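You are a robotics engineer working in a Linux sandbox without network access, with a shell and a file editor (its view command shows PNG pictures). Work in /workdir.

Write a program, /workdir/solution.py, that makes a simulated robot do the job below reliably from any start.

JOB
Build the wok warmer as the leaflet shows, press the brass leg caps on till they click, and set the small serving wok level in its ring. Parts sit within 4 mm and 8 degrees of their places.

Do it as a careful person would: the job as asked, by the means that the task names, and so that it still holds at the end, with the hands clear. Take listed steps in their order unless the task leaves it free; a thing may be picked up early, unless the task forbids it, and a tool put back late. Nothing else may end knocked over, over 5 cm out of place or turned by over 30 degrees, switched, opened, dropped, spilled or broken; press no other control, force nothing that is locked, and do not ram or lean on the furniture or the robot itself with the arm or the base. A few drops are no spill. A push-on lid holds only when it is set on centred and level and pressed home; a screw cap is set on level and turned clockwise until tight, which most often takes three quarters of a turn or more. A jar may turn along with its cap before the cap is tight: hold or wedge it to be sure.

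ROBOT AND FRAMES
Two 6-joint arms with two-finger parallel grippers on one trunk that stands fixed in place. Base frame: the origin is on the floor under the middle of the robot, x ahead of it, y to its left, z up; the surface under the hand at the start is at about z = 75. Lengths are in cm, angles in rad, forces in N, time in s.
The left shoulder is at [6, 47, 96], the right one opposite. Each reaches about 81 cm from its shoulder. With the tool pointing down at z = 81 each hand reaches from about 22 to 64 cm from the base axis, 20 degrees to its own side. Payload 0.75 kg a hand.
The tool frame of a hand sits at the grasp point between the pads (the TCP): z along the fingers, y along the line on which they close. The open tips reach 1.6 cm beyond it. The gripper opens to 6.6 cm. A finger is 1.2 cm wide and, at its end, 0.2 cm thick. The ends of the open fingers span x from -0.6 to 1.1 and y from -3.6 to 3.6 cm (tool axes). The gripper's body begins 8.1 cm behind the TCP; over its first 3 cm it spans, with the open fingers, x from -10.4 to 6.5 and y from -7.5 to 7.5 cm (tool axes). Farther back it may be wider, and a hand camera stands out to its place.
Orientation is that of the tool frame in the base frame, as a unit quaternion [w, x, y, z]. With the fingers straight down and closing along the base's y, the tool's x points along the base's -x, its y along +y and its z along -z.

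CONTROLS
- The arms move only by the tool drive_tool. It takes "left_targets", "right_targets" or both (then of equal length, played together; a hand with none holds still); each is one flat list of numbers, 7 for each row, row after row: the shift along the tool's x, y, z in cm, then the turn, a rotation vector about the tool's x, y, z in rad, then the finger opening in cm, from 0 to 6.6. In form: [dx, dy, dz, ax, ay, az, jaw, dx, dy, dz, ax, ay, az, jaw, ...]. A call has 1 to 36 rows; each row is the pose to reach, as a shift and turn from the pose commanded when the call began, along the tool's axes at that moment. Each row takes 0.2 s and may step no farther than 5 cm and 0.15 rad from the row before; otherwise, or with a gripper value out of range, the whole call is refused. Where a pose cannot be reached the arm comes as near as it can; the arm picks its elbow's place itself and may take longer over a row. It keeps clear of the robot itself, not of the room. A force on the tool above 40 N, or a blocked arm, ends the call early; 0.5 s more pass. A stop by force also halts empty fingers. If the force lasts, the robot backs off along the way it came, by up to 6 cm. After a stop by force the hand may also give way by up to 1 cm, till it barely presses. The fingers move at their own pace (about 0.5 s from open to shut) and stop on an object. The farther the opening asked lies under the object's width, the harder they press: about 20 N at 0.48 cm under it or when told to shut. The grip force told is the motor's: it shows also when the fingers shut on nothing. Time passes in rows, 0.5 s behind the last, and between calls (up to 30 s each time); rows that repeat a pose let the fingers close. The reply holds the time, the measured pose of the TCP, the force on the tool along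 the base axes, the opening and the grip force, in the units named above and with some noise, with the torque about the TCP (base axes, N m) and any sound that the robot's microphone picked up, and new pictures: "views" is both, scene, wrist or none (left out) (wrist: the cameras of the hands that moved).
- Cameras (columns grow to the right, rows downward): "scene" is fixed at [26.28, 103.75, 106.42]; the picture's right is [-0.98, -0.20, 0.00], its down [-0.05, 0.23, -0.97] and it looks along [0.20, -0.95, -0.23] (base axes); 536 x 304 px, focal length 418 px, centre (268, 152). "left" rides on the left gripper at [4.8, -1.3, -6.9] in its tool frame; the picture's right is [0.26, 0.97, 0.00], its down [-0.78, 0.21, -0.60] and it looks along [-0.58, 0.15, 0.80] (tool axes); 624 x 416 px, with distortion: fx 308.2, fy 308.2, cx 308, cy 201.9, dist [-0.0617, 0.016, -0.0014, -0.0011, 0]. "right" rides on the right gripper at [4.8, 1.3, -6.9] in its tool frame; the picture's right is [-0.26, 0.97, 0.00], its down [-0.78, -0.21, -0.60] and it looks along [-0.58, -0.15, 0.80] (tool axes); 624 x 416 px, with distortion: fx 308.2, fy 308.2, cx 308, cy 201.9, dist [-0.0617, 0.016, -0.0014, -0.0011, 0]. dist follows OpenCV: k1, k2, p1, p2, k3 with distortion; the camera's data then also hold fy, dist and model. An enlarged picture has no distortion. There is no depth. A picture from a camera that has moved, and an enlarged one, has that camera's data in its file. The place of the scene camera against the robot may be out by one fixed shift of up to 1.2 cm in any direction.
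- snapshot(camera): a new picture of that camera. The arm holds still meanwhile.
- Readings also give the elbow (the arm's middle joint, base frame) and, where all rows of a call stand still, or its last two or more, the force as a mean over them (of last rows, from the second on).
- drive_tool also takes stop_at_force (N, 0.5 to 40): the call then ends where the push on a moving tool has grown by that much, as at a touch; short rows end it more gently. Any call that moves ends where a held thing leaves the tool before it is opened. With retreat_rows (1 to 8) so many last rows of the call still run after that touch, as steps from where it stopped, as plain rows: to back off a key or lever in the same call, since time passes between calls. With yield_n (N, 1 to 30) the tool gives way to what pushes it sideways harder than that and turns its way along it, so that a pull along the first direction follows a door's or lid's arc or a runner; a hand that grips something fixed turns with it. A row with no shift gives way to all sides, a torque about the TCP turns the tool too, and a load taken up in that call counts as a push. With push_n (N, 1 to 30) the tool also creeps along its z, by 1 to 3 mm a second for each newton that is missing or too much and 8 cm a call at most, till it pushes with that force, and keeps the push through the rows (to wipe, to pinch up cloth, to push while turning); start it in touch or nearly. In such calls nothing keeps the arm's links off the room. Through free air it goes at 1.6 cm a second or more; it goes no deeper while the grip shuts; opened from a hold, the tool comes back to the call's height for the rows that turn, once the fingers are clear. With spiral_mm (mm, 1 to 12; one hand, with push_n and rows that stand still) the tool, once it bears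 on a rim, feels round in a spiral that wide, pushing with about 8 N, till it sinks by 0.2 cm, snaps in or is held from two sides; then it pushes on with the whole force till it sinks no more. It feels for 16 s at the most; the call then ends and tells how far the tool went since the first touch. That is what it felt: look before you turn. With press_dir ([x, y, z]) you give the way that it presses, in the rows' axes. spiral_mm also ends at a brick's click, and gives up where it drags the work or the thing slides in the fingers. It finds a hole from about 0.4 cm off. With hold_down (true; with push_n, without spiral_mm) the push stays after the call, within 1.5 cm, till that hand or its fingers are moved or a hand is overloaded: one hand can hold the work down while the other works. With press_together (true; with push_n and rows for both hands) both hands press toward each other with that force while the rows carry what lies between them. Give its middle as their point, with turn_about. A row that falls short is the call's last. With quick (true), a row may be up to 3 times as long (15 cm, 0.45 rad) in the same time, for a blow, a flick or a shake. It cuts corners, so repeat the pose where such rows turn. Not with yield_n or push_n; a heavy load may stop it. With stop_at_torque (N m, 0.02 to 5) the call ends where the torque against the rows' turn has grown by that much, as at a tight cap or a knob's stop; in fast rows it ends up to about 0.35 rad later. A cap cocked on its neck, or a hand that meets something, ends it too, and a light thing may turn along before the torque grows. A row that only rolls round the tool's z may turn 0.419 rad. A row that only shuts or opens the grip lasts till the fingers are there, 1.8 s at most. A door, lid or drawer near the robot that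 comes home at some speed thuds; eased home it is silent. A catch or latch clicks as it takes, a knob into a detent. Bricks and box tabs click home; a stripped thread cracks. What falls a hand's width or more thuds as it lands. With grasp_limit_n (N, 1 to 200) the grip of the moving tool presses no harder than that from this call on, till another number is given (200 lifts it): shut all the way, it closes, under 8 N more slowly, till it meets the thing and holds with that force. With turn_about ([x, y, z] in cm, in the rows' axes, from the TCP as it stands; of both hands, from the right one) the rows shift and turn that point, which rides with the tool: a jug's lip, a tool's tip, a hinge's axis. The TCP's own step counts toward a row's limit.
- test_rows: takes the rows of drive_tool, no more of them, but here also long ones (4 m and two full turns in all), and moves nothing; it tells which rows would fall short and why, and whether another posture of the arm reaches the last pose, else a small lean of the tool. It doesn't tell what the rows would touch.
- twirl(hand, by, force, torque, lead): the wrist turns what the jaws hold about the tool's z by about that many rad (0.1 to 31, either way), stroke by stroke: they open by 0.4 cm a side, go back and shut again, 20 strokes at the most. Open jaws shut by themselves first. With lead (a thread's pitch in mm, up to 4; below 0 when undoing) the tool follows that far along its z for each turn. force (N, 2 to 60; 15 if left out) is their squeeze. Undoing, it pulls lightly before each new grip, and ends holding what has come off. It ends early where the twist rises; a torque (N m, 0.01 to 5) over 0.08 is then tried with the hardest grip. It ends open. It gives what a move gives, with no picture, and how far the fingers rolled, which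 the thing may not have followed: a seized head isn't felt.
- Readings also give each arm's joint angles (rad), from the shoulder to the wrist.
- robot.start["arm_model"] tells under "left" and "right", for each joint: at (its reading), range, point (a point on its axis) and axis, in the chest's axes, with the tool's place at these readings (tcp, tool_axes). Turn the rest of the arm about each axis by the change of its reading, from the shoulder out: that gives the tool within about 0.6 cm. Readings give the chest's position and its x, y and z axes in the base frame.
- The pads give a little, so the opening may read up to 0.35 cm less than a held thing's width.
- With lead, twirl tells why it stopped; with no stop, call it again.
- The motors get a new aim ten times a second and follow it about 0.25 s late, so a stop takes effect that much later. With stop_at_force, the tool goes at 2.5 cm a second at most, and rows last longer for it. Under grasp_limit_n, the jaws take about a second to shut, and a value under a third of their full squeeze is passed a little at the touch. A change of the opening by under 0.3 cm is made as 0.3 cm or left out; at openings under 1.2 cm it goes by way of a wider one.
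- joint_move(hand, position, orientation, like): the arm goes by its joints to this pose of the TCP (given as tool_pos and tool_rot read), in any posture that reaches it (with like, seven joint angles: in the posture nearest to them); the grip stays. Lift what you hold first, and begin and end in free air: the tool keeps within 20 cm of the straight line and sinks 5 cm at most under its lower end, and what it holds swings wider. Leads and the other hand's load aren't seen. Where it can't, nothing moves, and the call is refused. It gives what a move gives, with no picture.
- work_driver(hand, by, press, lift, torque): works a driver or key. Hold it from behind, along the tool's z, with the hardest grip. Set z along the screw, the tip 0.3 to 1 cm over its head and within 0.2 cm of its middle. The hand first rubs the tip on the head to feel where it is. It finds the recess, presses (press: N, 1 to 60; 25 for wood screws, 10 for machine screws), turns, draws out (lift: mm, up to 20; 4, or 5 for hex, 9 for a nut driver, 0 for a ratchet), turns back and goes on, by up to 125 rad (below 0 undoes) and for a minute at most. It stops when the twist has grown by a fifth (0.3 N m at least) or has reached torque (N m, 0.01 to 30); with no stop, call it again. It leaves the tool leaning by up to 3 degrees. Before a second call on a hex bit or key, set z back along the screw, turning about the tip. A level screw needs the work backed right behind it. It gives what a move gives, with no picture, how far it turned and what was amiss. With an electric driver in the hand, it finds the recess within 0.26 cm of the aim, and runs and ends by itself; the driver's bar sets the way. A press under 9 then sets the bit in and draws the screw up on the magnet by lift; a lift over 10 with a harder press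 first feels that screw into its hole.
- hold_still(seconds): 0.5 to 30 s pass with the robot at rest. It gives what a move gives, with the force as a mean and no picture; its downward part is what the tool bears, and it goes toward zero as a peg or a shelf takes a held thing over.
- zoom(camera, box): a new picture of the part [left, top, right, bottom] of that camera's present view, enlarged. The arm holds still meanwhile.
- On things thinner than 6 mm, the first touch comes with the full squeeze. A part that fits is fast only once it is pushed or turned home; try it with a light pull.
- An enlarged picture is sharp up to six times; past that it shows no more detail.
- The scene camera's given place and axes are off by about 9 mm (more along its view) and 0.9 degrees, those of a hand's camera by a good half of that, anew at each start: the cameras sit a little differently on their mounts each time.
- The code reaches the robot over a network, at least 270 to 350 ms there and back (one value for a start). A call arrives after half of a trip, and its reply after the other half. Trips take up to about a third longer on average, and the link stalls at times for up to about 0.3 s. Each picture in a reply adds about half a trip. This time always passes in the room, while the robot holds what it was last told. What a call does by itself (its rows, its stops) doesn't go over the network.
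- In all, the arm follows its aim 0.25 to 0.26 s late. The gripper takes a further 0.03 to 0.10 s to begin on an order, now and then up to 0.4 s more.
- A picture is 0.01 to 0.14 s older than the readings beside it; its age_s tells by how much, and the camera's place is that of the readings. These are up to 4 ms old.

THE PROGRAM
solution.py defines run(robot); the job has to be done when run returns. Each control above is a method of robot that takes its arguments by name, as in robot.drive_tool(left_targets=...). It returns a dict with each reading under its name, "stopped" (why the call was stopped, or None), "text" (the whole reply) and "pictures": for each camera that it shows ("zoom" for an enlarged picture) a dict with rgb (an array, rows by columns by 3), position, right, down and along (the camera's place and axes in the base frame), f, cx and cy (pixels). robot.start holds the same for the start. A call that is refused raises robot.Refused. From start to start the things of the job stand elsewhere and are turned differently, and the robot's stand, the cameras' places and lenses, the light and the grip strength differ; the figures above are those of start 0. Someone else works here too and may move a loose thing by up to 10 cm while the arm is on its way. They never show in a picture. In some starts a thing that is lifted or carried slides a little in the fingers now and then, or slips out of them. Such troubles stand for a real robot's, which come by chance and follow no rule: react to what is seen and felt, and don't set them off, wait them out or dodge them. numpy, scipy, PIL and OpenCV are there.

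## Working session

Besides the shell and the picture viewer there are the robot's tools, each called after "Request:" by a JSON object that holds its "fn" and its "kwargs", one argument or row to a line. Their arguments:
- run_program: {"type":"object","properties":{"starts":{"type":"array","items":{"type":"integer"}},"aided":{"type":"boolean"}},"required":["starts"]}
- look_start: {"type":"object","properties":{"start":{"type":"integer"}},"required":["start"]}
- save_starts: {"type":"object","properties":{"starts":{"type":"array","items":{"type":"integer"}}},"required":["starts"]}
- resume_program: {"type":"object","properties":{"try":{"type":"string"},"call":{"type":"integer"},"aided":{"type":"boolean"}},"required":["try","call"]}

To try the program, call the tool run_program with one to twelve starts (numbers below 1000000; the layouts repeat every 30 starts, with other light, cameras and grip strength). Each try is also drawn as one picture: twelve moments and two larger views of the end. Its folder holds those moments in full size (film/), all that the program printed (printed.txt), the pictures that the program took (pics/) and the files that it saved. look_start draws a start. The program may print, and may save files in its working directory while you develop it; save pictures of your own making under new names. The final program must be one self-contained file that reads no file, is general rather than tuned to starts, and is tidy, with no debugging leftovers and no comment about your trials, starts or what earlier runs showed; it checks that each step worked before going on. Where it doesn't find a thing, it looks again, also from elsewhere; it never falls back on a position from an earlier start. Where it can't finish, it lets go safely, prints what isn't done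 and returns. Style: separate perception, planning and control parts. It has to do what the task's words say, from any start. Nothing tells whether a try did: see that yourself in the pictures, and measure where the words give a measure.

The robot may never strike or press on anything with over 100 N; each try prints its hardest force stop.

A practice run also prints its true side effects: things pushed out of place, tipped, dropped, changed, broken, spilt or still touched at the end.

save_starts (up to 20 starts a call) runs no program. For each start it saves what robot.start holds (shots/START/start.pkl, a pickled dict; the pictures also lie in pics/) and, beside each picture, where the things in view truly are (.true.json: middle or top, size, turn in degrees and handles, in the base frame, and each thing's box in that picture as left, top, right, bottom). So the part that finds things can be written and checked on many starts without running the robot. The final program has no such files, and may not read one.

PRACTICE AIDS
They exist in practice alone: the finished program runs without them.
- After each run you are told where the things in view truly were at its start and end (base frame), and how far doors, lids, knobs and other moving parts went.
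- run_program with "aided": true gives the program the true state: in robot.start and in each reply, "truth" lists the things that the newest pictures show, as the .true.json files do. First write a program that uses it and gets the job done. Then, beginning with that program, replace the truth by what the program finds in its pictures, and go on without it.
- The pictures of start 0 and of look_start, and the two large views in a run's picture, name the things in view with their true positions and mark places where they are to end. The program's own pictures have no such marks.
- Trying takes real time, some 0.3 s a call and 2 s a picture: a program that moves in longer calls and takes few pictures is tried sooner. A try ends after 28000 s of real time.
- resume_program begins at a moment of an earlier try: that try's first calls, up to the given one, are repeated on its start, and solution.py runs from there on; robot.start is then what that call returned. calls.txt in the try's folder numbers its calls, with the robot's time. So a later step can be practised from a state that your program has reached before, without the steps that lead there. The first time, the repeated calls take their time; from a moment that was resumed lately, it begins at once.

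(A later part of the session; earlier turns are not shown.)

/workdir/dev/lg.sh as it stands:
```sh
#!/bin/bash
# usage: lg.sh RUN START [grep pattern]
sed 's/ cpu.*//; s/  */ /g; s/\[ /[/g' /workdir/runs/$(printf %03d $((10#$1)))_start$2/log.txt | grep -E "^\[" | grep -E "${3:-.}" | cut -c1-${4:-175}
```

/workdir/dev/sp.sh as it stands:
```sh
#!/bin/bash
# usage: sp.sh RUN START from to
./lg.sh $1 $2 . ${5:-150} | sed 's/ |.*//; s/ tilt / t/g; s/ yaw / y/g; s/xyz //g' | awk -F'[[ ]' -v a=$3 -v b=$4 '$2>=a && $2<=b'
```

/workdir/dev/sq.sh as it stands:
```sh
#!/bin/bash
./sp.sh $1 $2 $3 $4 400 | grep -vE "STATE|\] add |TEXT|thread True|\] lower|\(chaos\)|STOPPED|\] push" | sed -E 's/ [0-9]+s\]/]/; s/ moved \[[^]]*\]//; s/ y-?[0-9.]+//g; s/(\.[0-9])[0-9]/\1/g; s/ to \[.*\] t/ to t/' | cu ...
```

View /workdir/m.png

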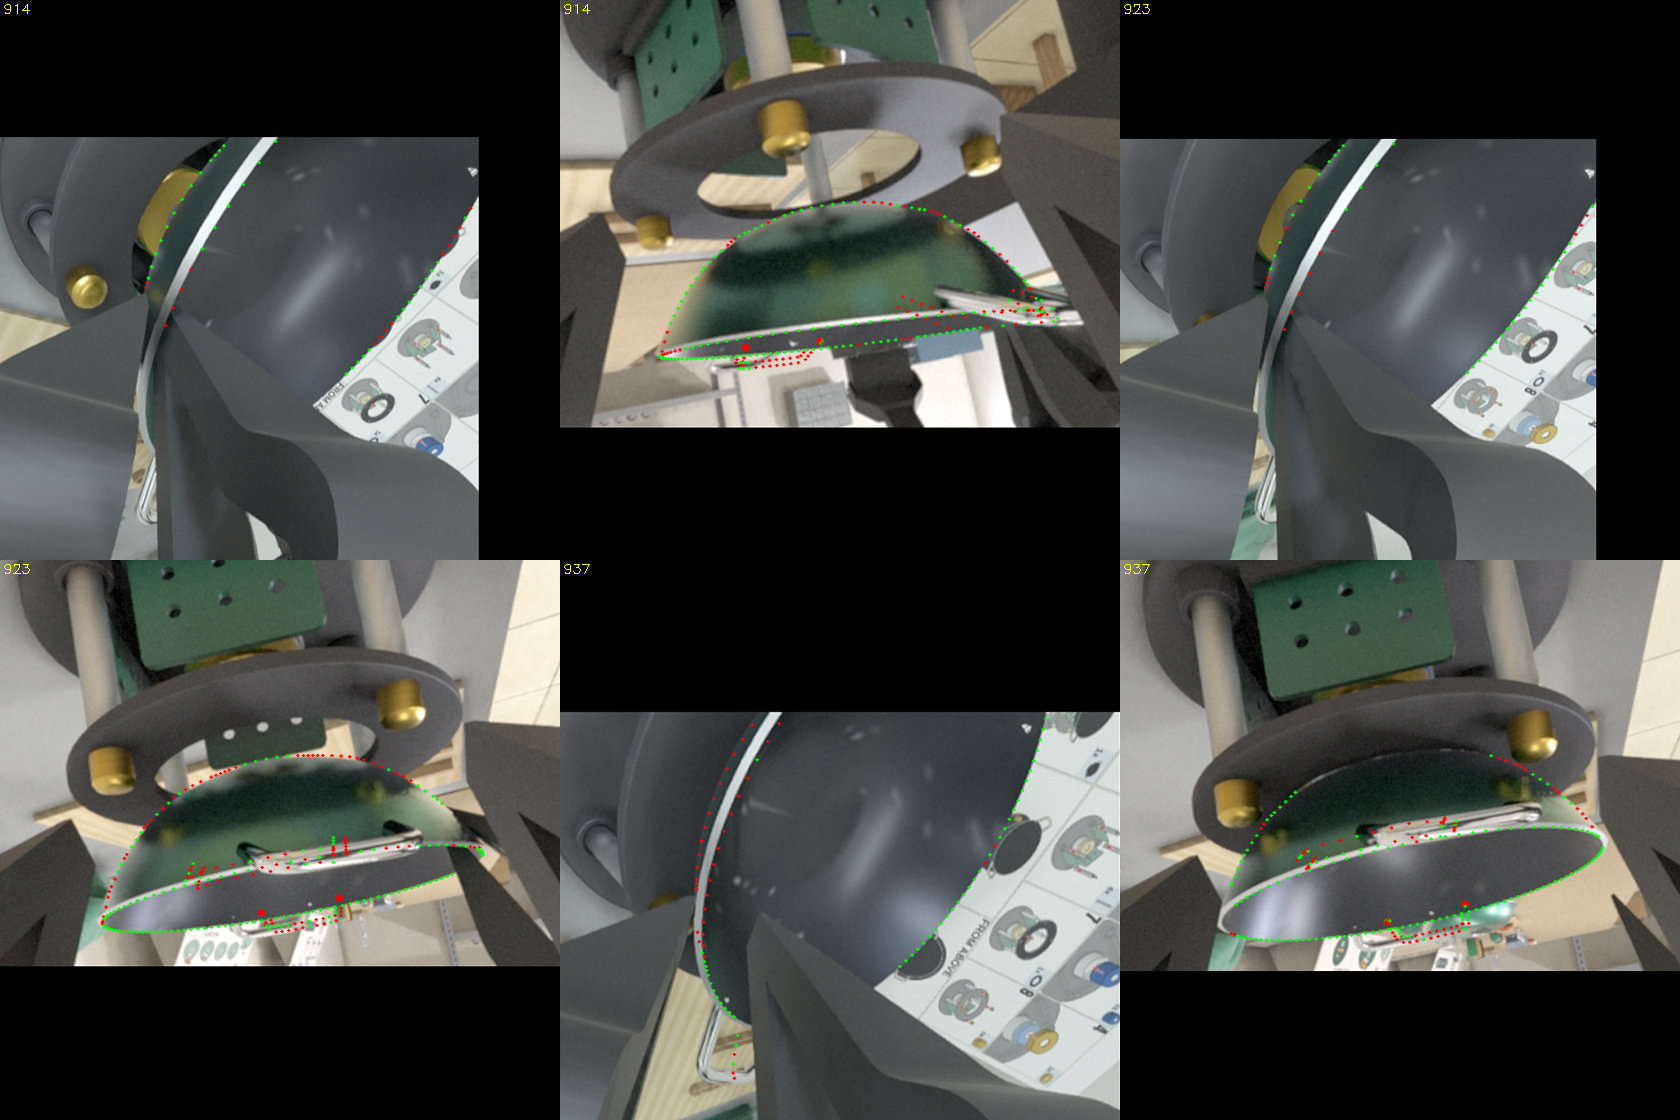

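```bash
cd /workdir/dev; ./sq.sh 27 82 370 400 170; echo; ./sq.sh 27 82 820 845 170; echo; ./sq.sh 27 84 718 745 170; echo; ./sq.sh 27 86 878 905 170; echo;  ./sq.sh 27 64 695 720 170; echo; ./sq.sh 27 67 590 615 170; echo; ./sq.sh 27 65 625 680 170
```

```text
[373] gauge 0.7 off place [-0. -0.1 0.0 -0.5 -0.0 0.4]
[373] TAKE wind plate right [51.6 -18.1 75.9 ] t0.0 pitch 20/20 cost 2.2 to t0.0
[377] inspect 0.3 [51.6 -18.1 75.9 ] t0.0
[377] TROUBLE the wind plate is not where it was
[377] FIND wind plate [51.6 -18.1 78.7 ] 3
[386] search wind plate [51.5 -18.8 78.9] t3
[390] study 0.6 [51.2 -18.5 76.7] t5.7
[390] TAKE wind plate right [51.2 -18.5 76.7] t5.7 pitch 20/20 cost 2.5 to t0.0
[393] inspect 0.4 [50.7 -18.3 76.4] t5.1
[400] clasp width 0.2 off [0.3 -0.4 -0.0 0.1 -0.1 0. ]

[823] TAKE leg cap right [48.5 -16.4 75.9] t0.7 pitch 30/30 cost 4.0 to t0.0
[826] inspect 0.3 [48.5 -16.4 75.9] t0.7
[826] TROUBLE the leg cap is not where it was
[826] FIND leg cap [48.5 -16.4 76.6 ] 4
[835] search leg cap [48.6 -15.9 76.8] t12 [60.5 -2.9 76.7] t7 [60.4 -20.8 76.7] t4
[837] study 0.9 [48.7 -15.8 75.9] t1.0
[837] TAKE leg cap right [48.7 -15.8 75.9] t1.0 pitch 31/30 cost 4.2 to t0.0
[840] inspect 0.8 [48.9 -15.8 75.8 ] t0.9

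[721] gauge 0.6 off place [-0.0 0.0 0.0 0.2 -0.1 -0.0]
[721] TAKE leg cap right [28.6 -27.5 75.0] t0.6 pitch 40/40 cost 4.9 to t0.0
[724] inspect 0.0 [28.6 -27.5 75.0] t0.6
[724] TROUBLE the leg cap is not where it was
[724] FIND leg cap [28.6 -27.5 75.7 ] 4
[733] search leg cap [29.1 -19.8 75.6] t10
[735] study 0.9 [29.1 -19.7 75.0] t0.7
[735] TAKE leg cap right [55.8 -28.2 75.9] t0.6 pitch 40/40 cost 5.3 to t0.0
[738] inspect 0.8 [55.7 -28.5 75.7] t0.5
[745] clasp width 1.5 off [0.2 0.1 0.0 0.2 -0.7 -0.0]

[881] TAKE leg cap right [37.2 -15.5 76.6] t90.6 pitch 41/50 cost 5.9 to t0.0
[884] inspect 0.4 [37.2 -15.5 76.6] t90.6
[884] TROUBLE the leg cap is not where it was
[884] FIND leg cap [37.5 -16.1 76.6] 4
[893] search leg cap [37.3 -15.9 76.7] t87
[895] study 0.7 [36.9 -15.4 76.6] t86.2
[895] TAKE leg cap right [36.9 -15.4 76.6] t86.2 pitch 36/50 cost 5.3 to t0.0
[898] inspect 0.8 [36.7 -15.5 76.5] t86.1
[903] clasp width 1.4 off [-0.1 -0.0 -0.0 -0.1 -0.0 0.1 ]

[697] TAKE leg cap right [56.9 -33.3 75.9] t1.3 pitch 21/20 cost 3.0 to t0.0
[700] inspect 0.1 [56.9 -33.3 75.9] t1.3
[700] TROUBLE the leg cap is not where it was
[700] FIND leg cap [56.9 -33.3 76.6] 4
[709] search leg cap [61.5 -29.1 76.6] t3 [64.6 -30. 76.7] t7
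[711] study 0.9 [61.4 -29.1 75.9] t1.2
[711] TAKE leg cap right [61.4 -29.1 75.9] t1.2 pitch 21/20 cost 3.0 to t0.0
[714] inspect 0.9 [61.5 -29.0 75.8] t1.4

[593] gauge 0.6 0.6 0.5 off place [-0.0 0.1 0.0 0.1 -0.1 0.0]
[593] TAKE leg cap right [54.6 -9.7 75.9] t1.1 pitch 31/30 cost 3.4 to t0.0
[596] inspect 0.0 [54.6 -9.7 75.9] t1.1
[596] TROUBLE the leg cap is not where it was
[596] FIND leg cap [54.6 -9.7 76.6] 4
[605] search leg cap [44.9 -12.2 76.5] t8
[607] study 0.9 [44.9 -12.1 75.9] t0.9
[607] TAKE leg cap right [43.3 -24.7 75.9] t0.8 pitch 30/30 cost 4.1 to t0.0
[610] inspect 0.8 [43.2 -24.6 75.8] t0.7
[615] clasp width 1.4 off [0.0 -0.0 -0.1 0.1 -0.1 0.0]

[626] gauge 0.9 off place [-0. 0.1 1.5 0.0 -0.1 -0. ]
[634] gauge 0.9 off place [0.2 0.0 0.5 -0.1 -0.6 -0. ]
[636] seat True hand off [0.1 0.3 0.6 0.3 -0.5 -0. ] force [-4.4 -5.1 -0.7]
[641] gauge 0.0 0.1 0.0 off place [0.2 0.2 0.7 0.5 -0.5 0. ]
[641] TROUBLE the leg cap is not where it was
[641] FIND leg cap [47.3 0.0 85.7] 4
[651] search leg cap [47.5 4.5 75.7] t17
[653] study 0.8 [46.9 4.6 75.8 ] t87.5
[653] transfer detour
[653] TAKE leg cap right [58.7 -20.3 75.9] t1.3 pitch 21/20 cost 3.2 to t0.0
[656] inspect 0.9 [58.7 -20.4 75.8] t1.4
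[663] clasp width 1.4 off [0.0 -0.0 -0.1 -0.0 -0.1 -0.0]
[670] gauge 0.9 off place [-0.2 0.2 3.9 -0.4 0.4 -0. ]
[679] gauge 0.8 off place [0.0 0.1 2.5 0.5 -0.4 0. ]
```

```bash
cd /workdir/dev; ./lg.sh 27 66 . 420 | awk -F'[][ ]' '$2>=884 && $2<=905'; echo; ./lg.sh 27 86 . 250 | awk -F'[][ ]' '$2>=415 && $2<=480'; echo; ./lg.sh 27 68 . 250 | awk -F'[][ ]' '$2>=822 && $2<=850'
```

```text
[885 1756s] push -4.0 tip [39.33 -2.72 85.95] force [8.4 10.3 3.8]
[886 1758s] push -7.0 tip [39.22 -2.75 85.93] force [-3.7 -4.2 10.5]
[887 1759s] TEXT heard: snap
[887 1759s] push -10.0 tip [39.51 -2.85 85.84] force [-1.3 -1.5 13.9]
[889 1762s] STATE leg cap
[889 1762s] transfer detour
[889 1762s] TAKE leg cap right xyz [26.5 -21.7 76.46] tilt 179.6 yaw 0.0 pitch 45/45 cost 32.4 to xyz [42.1 -21.72 76.7 ] tilt 90.0 yaw 30.0
[890 1795s] STOPPED None 's body; short by 0.5 cm and 0.0 rad) right joints allow a turn about the tool's z of: [0.0, -0.175] chest position: [0.01, -0.01, 96.0] chest axes: [[1.0, 0.0, 0.0], [0.0, 1.0, 0.0], [0.0, 0.0, 1.0]]
[890 1795s] TROUBLE the right arm did not arrive (out of reach) | meet:2490 face:2437 enter:2427 move:1217
[890 1795s] STATE leg cap
[890 1795s] transfer detour
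[890 1795s] TAKE leg cap right xyz [26.5 -21.7 76.46] tilt 179.6 yaw 0.0 pitch 45/45 cost 32.6 to xyz [42.1 -21.72 76.7 ] tilt 90.0 yaw 30.0
[891 1825s] STOPPED None body; short by 1.4 cm and 0.017 rad) right joints allow a turn about the tool's z of: [0.0, -0.175] chest position: [0.01, -0.01, 96.0] chest axes: [[1.0, 0.0, 0.0], [0.0, 1.0, 0.0], [0.0, 0.0, 1.0]]
[891 1825s] TROUBLE the right arm did not arrive (out of reach) | meet:2490 face:2437 enter:2427 move:1217
[891 1825s] STATE leg cap
[891 1825s] transfer detour
[891 1825s] TAKE leg cap right xyz [26.5 -21.7 76.46] tilt 179.6 yaw 0.0 pitch 45/45 cost 32.5 to xyz [42.1 -21.72 76.7 ] tilt 90.0 yaw 30.0
[892 1853s] STOPPED None body; short by 1.1 cm and 0.017 rad) right joints allow a turn about the tool's z of: [0.0, -0.175] chest position: [0.01, -0.01, 96.0] chest axes: [[1.0, 0.0, 0.0], [0.0, 1.0, 0.0], [0.0, 0.0, 1.0]]
[892 1853s] TROUBLE the right arm did not arrive (out of reach) | meet:2490 face:2437 enter:2427 move:1217
[892 1853s] STATE leg cap
[892 1853s] transfer detour
[892 1853s] TAKE leg cap right xyz [26.5 -21.7 76.46] tilt 179.6 yaw 0.0 pitch 45/45 cost 32.7 to xyz [42.1 -21.72 76.7 ] tilt 90.0 yaw 30.0
[893 1878s] STOPPED None body; short by 1.1 cm and 0.017 rad) right joints allow a turn about the tool's z of: [0.0, -0.175] chest position: [0.01, -0.01, 96.0] chest axes: [[1.0, 0.0, 0.0], [0.0, 1.0, 0.0], [0.0, 0.0, 1.0]]
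[893 1878s] TROUBLE the right arm did not arrive (out of reach) | meet:2490 face:2437 enter:2427 move:1217
[893 1878s] STATE leg cap
[893 1878s] transfer detour
[893 1878s] TAKE leg cap right xyz [26.5 -21.7 76.46] tilt 179.6 yaw 0.0 pitch 45/45 cost 33.6 to xyz [42.1 -21.72 76.7 ] tilt 90.0 yaw 30.0
[894 1904s] STOPPED None 's body; short by 1.0 cm and 0.0 rad) right joints allow a turn about the tool's z of: [0.0, -0.175] chest position: [0.01, -0.01, 96.0] chest axes: [[1.0, 0.0, 0.0], [0.0, 1.0, 0.0], [0.0, 0.0, 1.0]]
[894 1904s] TROUBLE the right arm did not arrive (out of reach) | meet:2490 face:2437 enter:2427 move:1217
[894 1904s] STATE leg cap
[894 1904s] transfer detour
[894 1904s] TAKE leg cap right xyz [26.5 -21.7 76.46] tilt 179.6 yaw 0.0 pitch 45/45 cost 33.3 to xyz [42.79 -22.92 76.7 ] tilt 90.0 yaw -150.0
[898 1941s] inspect 0.80 moved [-0.21 -0.08 -0.18 -0.28 0.38 0.04] xyz [26.29 -21.77 76.29] tilt 179.8 yaw 0.0 | 

[415 859s] gauge 0.89 moved [0.04 -0.03 -0.01 -0.02 -0.02 0.03] off place [-0.11 -0.01 3.25 0.57 1.69 -0.01] | 0.80/13[-0.03 -0.01 0.02 0.03] 0.64/250[0.01 0.01 0. 0.03]
[424 877s] gauge 0.81 moved [-0.03 0.01 0. -0.16 -0.21 -0.02] off place [-0.04 0.15 1.56 -0.9 -1.22 -0.01] | 0.67/19[-0.07 -0.06 0.1 0.04] 0.56/171[0.01 -0.1 0.05 -0.08] 0.62/242[0. 0.03 0.02 0.03]
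[430 888s] lower hand off [0.06 0.21 1.38 0.32 -0.73 0. ]
[432 889s] gauge 0.80 moved [0.13 0.15 0.01 1.42 -1.15 0.02] off place [0.19 0.36 1.39 1.73 -1.88 0.02] | 0.64/20[-0.06 -0.08 0.14 0.01] 0.58/170[0.01 -0.08 0.06 0.11]
[432 889s] thread False
[436 894s] gauge 0.82 moved [0.02 0.03 0.04 0.23 -0.12 0. ] off place [0.32 0.63 3.55 2.58 -2.45 0.04] | 0.00/1[0. 0. 0. 0.] 0.62/179[0.01 -0.08 0.06 0.09]
[436 894s] TROUBLE the right arm can't reach so far | deliver:2631 insert:2614 line_up:2578 slide:1252
[437 896s] AGAIN to xyz [60.47 -12.13 75.95] tilt 0.1 yaw 0.2
[438 898s] STOPPED stopped in row 4 (right hand): the force on the tool passed its limit at 40 N (the readings are from after the stop); the commanded pose is now the measured one ]] stops so far: 1, the hardest at 40 N stopped in row 4 (right hand):
[438 898s] TROUBLE the right arm did not arrive (stopped in row 4 (right hand): the force on the tool passed its limit at 40 N (the readings are from after the stop); the commanded pose is now the measured one) | mount:2788 deliver:2626 enter:2427 mo
[439 900s] AGAIN to xyz [60.47 -12.13 75.95] tilt 0.1 yaw 0.2
[441 904s] gauge 0.86 moved [-0.02 -0.04 -0.05 -0.05 0.36 0.01] off place [-0.26 -0.16 3.3 0.45 1.26 -0. ] | 
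[445 909s] gauge 0.85 moved [-0.01 0. 0.01 0.06 -0.11 -0. ] off place [-0.03 0.06 1.94 -0.01 -0.21 -0. ] | 
[449 916s] lower hand off [-0.13 -0.14 0.64 -0.13 0.25 0. ]
[450 917s] gauge 0.87 moved [0.04 0.01 0. 0.08 -0.32 0. ] off place [-0.1 -0.14 0.61 -0.05 -0.06 -0. ] | 
[450 917s] thread True
[451 919s] seat True hand off [-0.01 0.04 0.08 0.29 -0.2 0. ] force [-0.8 -0.9 1.6]
[454 924s] TAKE leg right xyz [60.46 -12.09 76.03] tilt 0.4 yaw -0.4 pitch 30/30 cost 2.2 to xyz [45.07 9.9 76. ] tilt 0.0 yaw -84.4
[457 931s] inspect 0.89 moved [0.06 0.02 -0.07 -0.24 -0.06 -0.02] xyz [60.52 -12.07 75.97] tilt 0.3 yaw -0.4 | 
[462 938s] clasp width 1.30 off [0.06 0.03 0.02 -0.22 -0.43 -0.41]
[468 947s] gauge 0.83 moved [-0.07 -0.02 0.03 -0.08 0.67 -0.02] off place [-0.21 -0.11 3.4 -1.16 0.29 0.01] | 0.00/1[0. 0. 0. 0.] 0.61/184[0.01 -0.1 0.07 0.08]
[478 969s] gauge 0.85 moved [-0.01 -0.03 -0.04 0.12 -0.12 0. ] off place [0.01 0.15 1.26 0.15 -0.55 -0. ] | 0.63/15[-0.08 -0.07 0.09 0.07] 0.55/198[-0.03 0.01 0. 0.08] 0.58/168[0.01 -0.09 0.07 0.11]

[822 1686s] gauge 0.71 moved [0.11 0.07 -0.04 0.78 0.02 0.01] off place [-0.02 -0. 0.09 0.11 0.55 -0. ] | 0.51/162[0.03 -0.03 0.11 -0.23] 0.65/373[-0.01 -0. 0.13 -0.12]
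[822 1686s] PRESS right pitch 0
[832 1704s] push -4.0 tip [43.4 -7.79 85.92] force [0.1 1.3 7.6]
[833 1705s] push -7.0 tip [43.27 -7.82 85.87] force [4.8 4.4 14. ]
[834 1707s] push -10.0 tip [43.2 -7.92 85.88] force [-1.3 -0.8 14.9]
[835 1709s] push -13.0 tip [43.23 -7.89 85.87] force [-6.5 -5.9 17.1]
[836 1710s] push -16.0 tip [43.24 -7.98 85.87] force [5.5 5.5 23.4]
[837 1712s] push -19.0 tip [43.19 -7.89 85.84] force [4.2 2.9 26.6]
[838 1714s] push -22.0 tip [43.16 -7.95 85.83] force [0.5 -0.4 27.6]
[839 1716s] push -25.0 tip [43.3 -7.78 85.86] force [-9.2 -9. 25.2]
[840 1717s] STOPPED stopped in row 4 (right hand): the force on the tool passed its limit at 40 N (the readings are from after the stop); the commanded pose is now the measured one ]] stops so far: 1, the hardest at 40 N stopped in row 4 (right hand)
[840 1717s] push -28.0 tip [43.44 -7.72 85.92] force [4.2 4.6 3.1]
[841 1719s] STATE leg cap
[841 1719s] TAKE leg cap right xyz [45.43 -33.81 75.91] tilt 1.0 yaw -0.0 pitch 1/0 cost 2.1 to xyz [32.51 -5.7 84.35] tilt 0.0 yaw -101.3
[844 1730s] inspect 0.89 moved [0.01 -0.02 -0.04 -0.05 0.04 -0.01] xyz [45.44 -33.83 75.88] tilt 0.9 yaw -0.0 | 
```

```bash
cd /workdir; wc -l src/*.py; ls dev runs | head -150
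```

```text
    11 src/00_header.py
   154 src/10_geometry.py
   115 src/20_kinematics.py
   123 src/30_solids.py
   294 src/40_shapes.py
   189 src/50_vision.py
    85 src/52_search.py
   148 src/55_calibration.py
   181 src/60_control.py
   271 src/70_world.py
   126 src/72_grips.py
   269 src/74_planner.py
   242 src/75_scout.py
   161 src/76_inspector.py
   284 src/80_worker.py
   149 src/90_job.py
  2802 total
dev:
_e.py
_t.py
_u.py
a.txt
a2.py
a3.py
a4.py
a5.py
a6.py
a7.py
a8.py
a9.py
b.txt
c1.py
cal19.py
cal_006_start19.pkl
cap1.py
cap2.py
carve.npy
carve.py
chaos.py
cl.py
ct2.py
ctl1.py
data.py
e1.py
e2.py
e3.py
e4.py
e5.py
e6.py
ed.py
exp_base.py
g1.py
g2.py
g3.py
gam.py
gv.py
h1.py
hdr.py
kin0.py
layouts.py
lg.sh
lib.py
lt.py
mask_left.png
mask_right.png
mk.py
mk.sh
np.py
pairs.py
pl1.py
pl2.py
pl3.py
plot.py
pv.py
q1.py
q2.py
q3.py
q4.py
q5.py
q6.py
q7.py
reach.py
rect8.py
rx.py
s1.py
shape_cap.pkl
shape_collar.pkl
shape_holder.pkl
shape_leg.pkl
shape_plate.pkl
sheet.py
sp.sh
sq.sh
st.py
sv.py
sv_a.txt
sv_b.txt
sw1.py
sw2.py
sw3.py
t1.py
t2.py
t3.py
t4.py
tail.py
tr.py
tune.py
tune2.py
tune3.py
v1.py
v2.py
v3.py
v4.py
v5.py
v6.py
v7.py
vis0.py
w1.py
w2.py
world_0.pkl
world_1.pkl
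world_11.pkl
world_18.pkl
world_2.pkl
world_21.pkl
world_25.pkl
world_26.pkl
world_27.pkl
world_28.pkl
world_6.pkl
world_9.pkl

runs:
002_start11
004_start2
005_start0
006_start19
007_start19
008_start19
009_start0
009_start11
009_start19
010_start11
010_start19
011_start19
012_start19
013_start19
014_start0
014_start1
015_start11
015_start18
015_start2
015_start21
015_start25
015_start26
015_start27
015_start28
015_start6
015_start9
016_start0
016_start11
016_start18
016_start2
016_start26
016_start27
016_start28
017_start1
```

```bash
cd /workdir; cat src/80_worker.py
```

```text
# ----------------------------------------------------------------------------
# Control: taking parts, setting them in, pressing caps and drawing the base
# ----------------------------------------------------------------------------

def fits_grip(arm, width):
    """Whether the fingers stand as they do on something this wide."""
    return max(width - 0.45, 0.08) < arm.opening < width + 0.3


def is_at(thing, place, height=0.33, slant=0.11):
    miss = difference(thing.pose, like(place.pose, thing.pose, thing.shape))
    return np.linalg.norm(miss[:2]) < 0.34 and -0.33 < miss[2] < height and np.linalg.norm(miss[3:]) < slant


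class Worker:
    """Carries out the planner's moves, checking each of them."""

    TIPS = np.array([Hand.TIP_X, 0.0, Hand.TIP_Z - 0.5])

    def __init__(self, rig, world, scout, inspector):
        self.rig, self.world, self.scout, self.inspector = rig, world, scout, inspector

    def enter(self, arm, T, way, least):
        """Takes the hand to a pose in the clear, at least so far from T along `way`; the other hand makes room if need be."""
        router = Router(self.world, arm)
        doorway = router.doorway(T, way, least)
        spare = min(balls_gap(arm_balls(arm.chain, q), router.other) for q in arm.chain.joints(np.array([T, doorway])))
        path = router.route(doorway) if spare > 3 else None
        if path:
            return arm.move(path)
        self.scout.park(self.rig.other(arm))
        self.scout.travel(arm, [Router(self.world, arm).doorway(T, way, least)])

    def leave(self, arm, way, least):
        arm.slide(Router(self.world, arm).doorway(arm.pose, way, least))

    def face(self, arm, T, opening):
        """Brings the open hand to just behind the pose T."""
        arm.jaw = opening
        self.enter(arm, T, -T[:3, 2], Options.BACK)
        arm.slide(T @ shift(z=-Options.BACK))

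    def approach(self, arm, T):
        """Goes on to the pose T, carefully enough to tell if the fingers are held up."""
        arm.slide(T @ shift(z=-2.4))
        arm.settle(T @ shift(z=-1.7), self.TIPS)
        arm.creep(T @ shift(z=-0.8), self.TIPS)
        if arm.settle(T, self.TIPS, within=0.22, blocked=0.7) > 0.45:
            self.leave(arm, -T[:3, 2], Options.BACK)
            raise Trouble("a finger has met something")

    def clasp(self, arm, T, grips):
        """Goes on to the pose T and shuts the hand."""
        self.approach(arm, raised(T, Grips.HOVER * grips.shallow))
        if grips.shallow:
            arm.push(raised(T, -0.15), -3 * UP)
        arm.grip(0)
        if not fits_grip(arm, grips.width):
            self.let_go(arm, grips.opening)
            raise Trouble("the fingers have shut on the wrong thing")

    def let_go(self, arm, opening):
        arm.relax()
        arm.grip(opening)
        self.world.hold = None
        self.leave(arm, -arm.pose[:3, 2], Options.BACK)

    def draw(self, drag):
        """Slides the base over the table by one of its sockets."""
        arm, base = drag.arm, self.world.base
        grip = inverse(base.pose) @ drag.start
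        self.scout.park(self.rig.other(arm))
        self.face(arm, drag.start, SOCKET_GRIPS.opening)
        fit = self.world.fit_base(self.rig.look(arm), base.pose, freedom(0.3, 0.01))
        if fit.support < 0.38:
            raise Lost(base)
        self.clasp(arm, fit.pose @ grip, SOCKET_GRIPS)
        origin, force, gone = arm.pose, 9.0, 0.0
        while gone < drag.length - 0.8 and force < 30 and arm.opening > 1.5:
            spin = turn_z(yaw_of(arm.pose) - yaw_of(origin))
            ahead = pose(origin[:3, 3] + (gone + 0.5) * drag.way, (spin @ origin)[:3, :3])
            if arm.push(ahead, force * drag.way):
                break
            step = (arm.pose[:3, 3] - origin[:3, 3]) @ drag.way - gone
            gone, force = gone + step, force + (2 if step < 0.7 else -1.5 if step > 1.5 else 0)
        self.world.place_base(pose((arm.pose - origin)[:3, 3] * (1, 1, 0)) @ base.pose)
        base.lost = True
        self.let_go(arm, SOCKET_GRIPS.opening)

    def meet(self, move):
        """Brings the hand before a part; gives the move's first tool pose as a look from there corrects it."""
        thing, believed = move.thing, move.thing.pose
        self.face(move.arm, move.start, move.grips.opening)
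        self.inspector.inspect(move.arm, thing)
        return like(thing.pose, believed, thing.shape) @ inverse(believed) @ move.start

    def nudge(self, move):
        """Strokes a part along, the fingertips following what they rest on up and down; they give up where it sticks."""
        arm, thing = move.arm, move.thing
        start = pose(self.meet(move)[:3, 3], move.start[:3, :3])
        force = -(5 if move.on_top else 2) * UP
        self.approach(arm, raised(start, 0.4 if move.on_top else Grips.HOVER))
        for T in [start, start, *straight(start, start @ inverse(move.start) @ move.end, 0.9)]:
            if move.on_top:
                T = raised(T, arm.pose[2, 3] - T[2, 3] - 0.1)
            if arm.push(T, force) or level_distance(arm.pose[:3, 3], T[:3, 3]) > 1.0:
                break
        thing.pose, thing.lost = pose((arm.pose - start)[:3, 3]) @ thing.pose, True
        arm.relax()
        self.leave(arm, UP, 3.0)

    def take(self, move):
        arm, thing, grips = move.arm, move.thing, move.grips
        start = self.meet(move)
        self.clasp(arm, start, grips)
        racked = thing.shape in (LEG, PLATE) and np.ptp(thing.cloud[:, 2]) > 5.4
        self.world.hold = Hold(arm, thing, grips, inverse(start) @ thing.pose, Place(thing.pose, 1.2 * racked))
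        arm.slide(raised(arm.pose, 1.6), pace=0.15)
        self.leave(arm, UP, 1.5)

    def feel(self):
        """Makes sure that the held part is still between the fingers."""
        hold = self.world.hold
        hold.follow()
        if not fits_grip(hold.arm, hold.grips.width):
            raise Trouble(f"the {hold.thing.shape.name} has slipped")

    def watch(self, place, anew):
        hold, end = self.world.hold, self.tool_at(place)
        self.inspector.watch(self.rig.other(hold.arm), hold.thing, end @ hold.in_hand, end, anew)

    def measure(self, place, looseness, thorough=False):
        """Finds out how the part sits in the hand. Over the base the other hand looks too; from two sides if `thorough`."""
        self.feel()
        hold = self.world.hold
        arm, thing, watcher = hold.arm, hold.thing, self.rig.other(hold.arm)
        earlier = []
        if thorough and place.base:
            earlier, then = [self.inspector.overview(watcher, thing)], arm.pose
            self.watch(place, anew=True)
        views = [self.rig.look(arm)]
        if place.base:
            views += [self.inspector.overview(watcher, thing)] + earlier
            self.inspector.anchor(views)
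        for view in earlier:
            view.correct(arm.pose @ inverse(then))
        hold.follow()
        twists = freedom((0.25, 0.2, 0.25), (0.03, 0.08, 0.03), arm.pose, pivot=apply(arm.pose, self.TIPS), origin=thing.pose[:3, 3])
        if self.inspector.gauge(thing, views, looseness * twists).support < 0.35:
            if place.base:
                raise Trouble(f"the {thing.shape.name} can't be made out in the hand")
            hold.follow()
        hold.in_hand = inverse(arm.pose) @ thing.pose

    def tool_at(self, place):
        """The tool pose that has the held part at its place; where room is short, the part may stay a little aslant."""
        hold = self.world.hold
        arm, thing, obstacles = hold.arm, hold.thing, self.world.obstacles(hold.thing)
        goal = like(place.pose, thing.pose, thing.shape)
        slant = np.cross(goal[:3, 2], thing.pose[:3, 2])
        slant *= min(1, min(0.12, 0.3 / thing.shape.size) / (np.linalg.norm(slant) + 1e-9))
        for share in (0, 0.5, 1):
            T = twisted(goal, np.r_[0, 0, 0, share * slant]) @ inverse(hold.in_hand)
            if arm.chain.slack(T) > -0.03 and obstacles.hand(T, arm.opening) > -0.1 - Grips.HOVER * hold.grips.shallow:
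                return T
        raise Trouble(f"the {thing.shape.name} sits badly in the hand")

    def lower(self, place, hover, heights=()):
        """Brings the part exactly to `hover` over its place, then down by steps; tells how high the hand stays."""
        hold, end = self.world.hold, self.tool_at(place)
        arm, point, lever = hold.arm, hold.in_hand[:3, 3], max(3.3, hold.thing.shape.size)
        if hover:
            arm.settle(raised(end, hover), point, lever)
        for height in heights:
            arm.creep(raised(end, height), point, lever, free=height > place.mouth)
        return (apply(arm.pose, point) - apply(end, point))[2]

    def line_up(self, place):
        """Brings the part to just over its place."""
        arm, end = self.world.hold.arm, self.tool_at(place)
        arm.slide(raised(end, max(arm.pose[2, 3] - end[2, 3], place.mouth + 1.8)))
        arm.slide(raised(end, place.mouth + 1.3))
        self.lower(place, place.mouth + 0.75)

    def thread(self, place):
        """Lowers the part a little way into its counterpart; tells whether all of its underside has gone in."""
        self.measure(place, 0.5, thorough=True)
        self.lower(place, place.mouth + 0.4, place.mouth + np.array([0.12, -0.2, -0.55]))
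        self.measure(place, 0.4)
        thing = self.world.hold.thing
        levels = apply(like(place.pose, thing.pose, thing.shape), thing.shape.cloud)[:, 2]
        to_go = (thing.cloud[:, 2] - levels)[levels < levels.min() + 0.05]
        return to_go.max() < place.mouth - 0.15 and is_at(thing, place, place.mouth)

    def seat(self, place):
        """Takes the part down the rest of the way; tells whether the hand got there. A cap slides down its pin by itself."""
        arm, end = self.world.hold.arm, self.tool_at(place)
        if self.world.hold.thing.shape is CAP and place.base:
            self.lower(place, None, [0.3])
            arm.relax()
            return self.lower(place, None) < 0.7
        height = self.lower(place, None, [-0.1])
        for force in (3, 7):
            if height > 0.12:
                arm.push(end, -force * UP)
                height = self.lower(place, None)
        return height < 0.3

    def lift(self, height):
        arm = self.world.hold.arm
        arm.relax()
        arm.slide(raised(arm.pose, height), pace=0.15)

    def insert(self, place):
        for _ in range(3):
            self.measure(place, 1.0)
            self.line_up(place)
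            if self.thread(place) and self.seat(place):
                return
            self.lift(place.mouth + 1.8 - self.lower(place, None))
        raise Trouble(f"the {self.world.hold.thing.shape.name} does not go in")

    def deliver(self, move):
        """Sets the held part down at the place of the move."""
        hold, place = self.world.hold, move.place
        arm, thing = hold.arm, hold.thing
        hold.deliveries += 1
        self.feel()
        self.enter(arm, move.end, UP, place.mouth + 2.5)
        self.feel()
        if place.base:
            self.watch(place, anew=False)
        if place.mouth:
            self.insert(place)
        else:
            self.line_up(place)
            self.lower(place, None, [0.3, -0.1])
        hold.follow()
        self.let_go(arm, hold.grips.release)

    def check(self, move, slant):
        """Makes sure that the part has stayed in its place without the hand."""
        thing = move.thing
        views = [self.rig.look(move.arm), self.inspector.overview(self.rig.other(move.arm), thing)]
        self.inspector.anchor(views)
        if self.inspector.gauge(thing, views, freedom(0.15, 0.03)).support < 0.4:
            raise Lost(thing)
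        if not is_at(thing, move.place, slant=slant):
            raise Trouble(f"the {thing.shape.name} has not stayed in its place")
        thing.pose, thing.mounted = like(move.place.pose, thing.pose, thing.shape), True

    def press(self, arm, T):
        """Presses down with the shut fingertips from the tool pose T, ever harder, until it clicks."""
        world, tip, clicks = self.world, np.array([Hand.TIP_X, 0.0, Hand.TIP_Z]), self.rig.clicks
        self.face(arm, T, 0.0)
        fit = world.fit_base(self.rig.look(arm), world.base.pose, Inspector.ASTRAY)
        if fit.support < 0.4:
            raise Lost(world.base)
        T = fit.pose @ inverse(world.base.pose) @ T
        arm.slide(raised(T, 1.3))
        arm.settle(raised(T, 0.7), tip)
        for height in (0.3, -0.1):
            arm.creep(raised(T, height), tip, free=False)
        target = apply(T, tip)
        for force in range(4, 29, 3):
            drift = apply(arm.pose, tip) - target
            if self.rig.clicks > clicks or np.linalg.norm(drift) > 0.8:
                break
            T = shift(-0.7 * drift[0], -0.7 * drift[1]) @ T
            if arm.push(T, -force * UP):
                break
        arm.relax()
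        self.leave(arm, UP, 2.0)

    def back_off(self):
        """Takes a hand that has run into trouble up into the clear. A part that has slipped is looked for along the way that it came."""
        hold = self.world.hold
        hold.follow()
        if fits_grip(hold.arm, hold.grips.width):
            hold.arm.relax()
            return self.leave(hold.arm, UP, 1.5)
        came = (hold.thing.pose - hold.origin.pose)[:3, 3] * (1, 1, 0)
        hold.thing.pose, hold.thing.lost = pose(-unit(came) * min(np.linalg.norm(came) / 2, 6)) @ hold.thing.pose, True
        self.let_go(hold.arm, hold.grips.opening)
```

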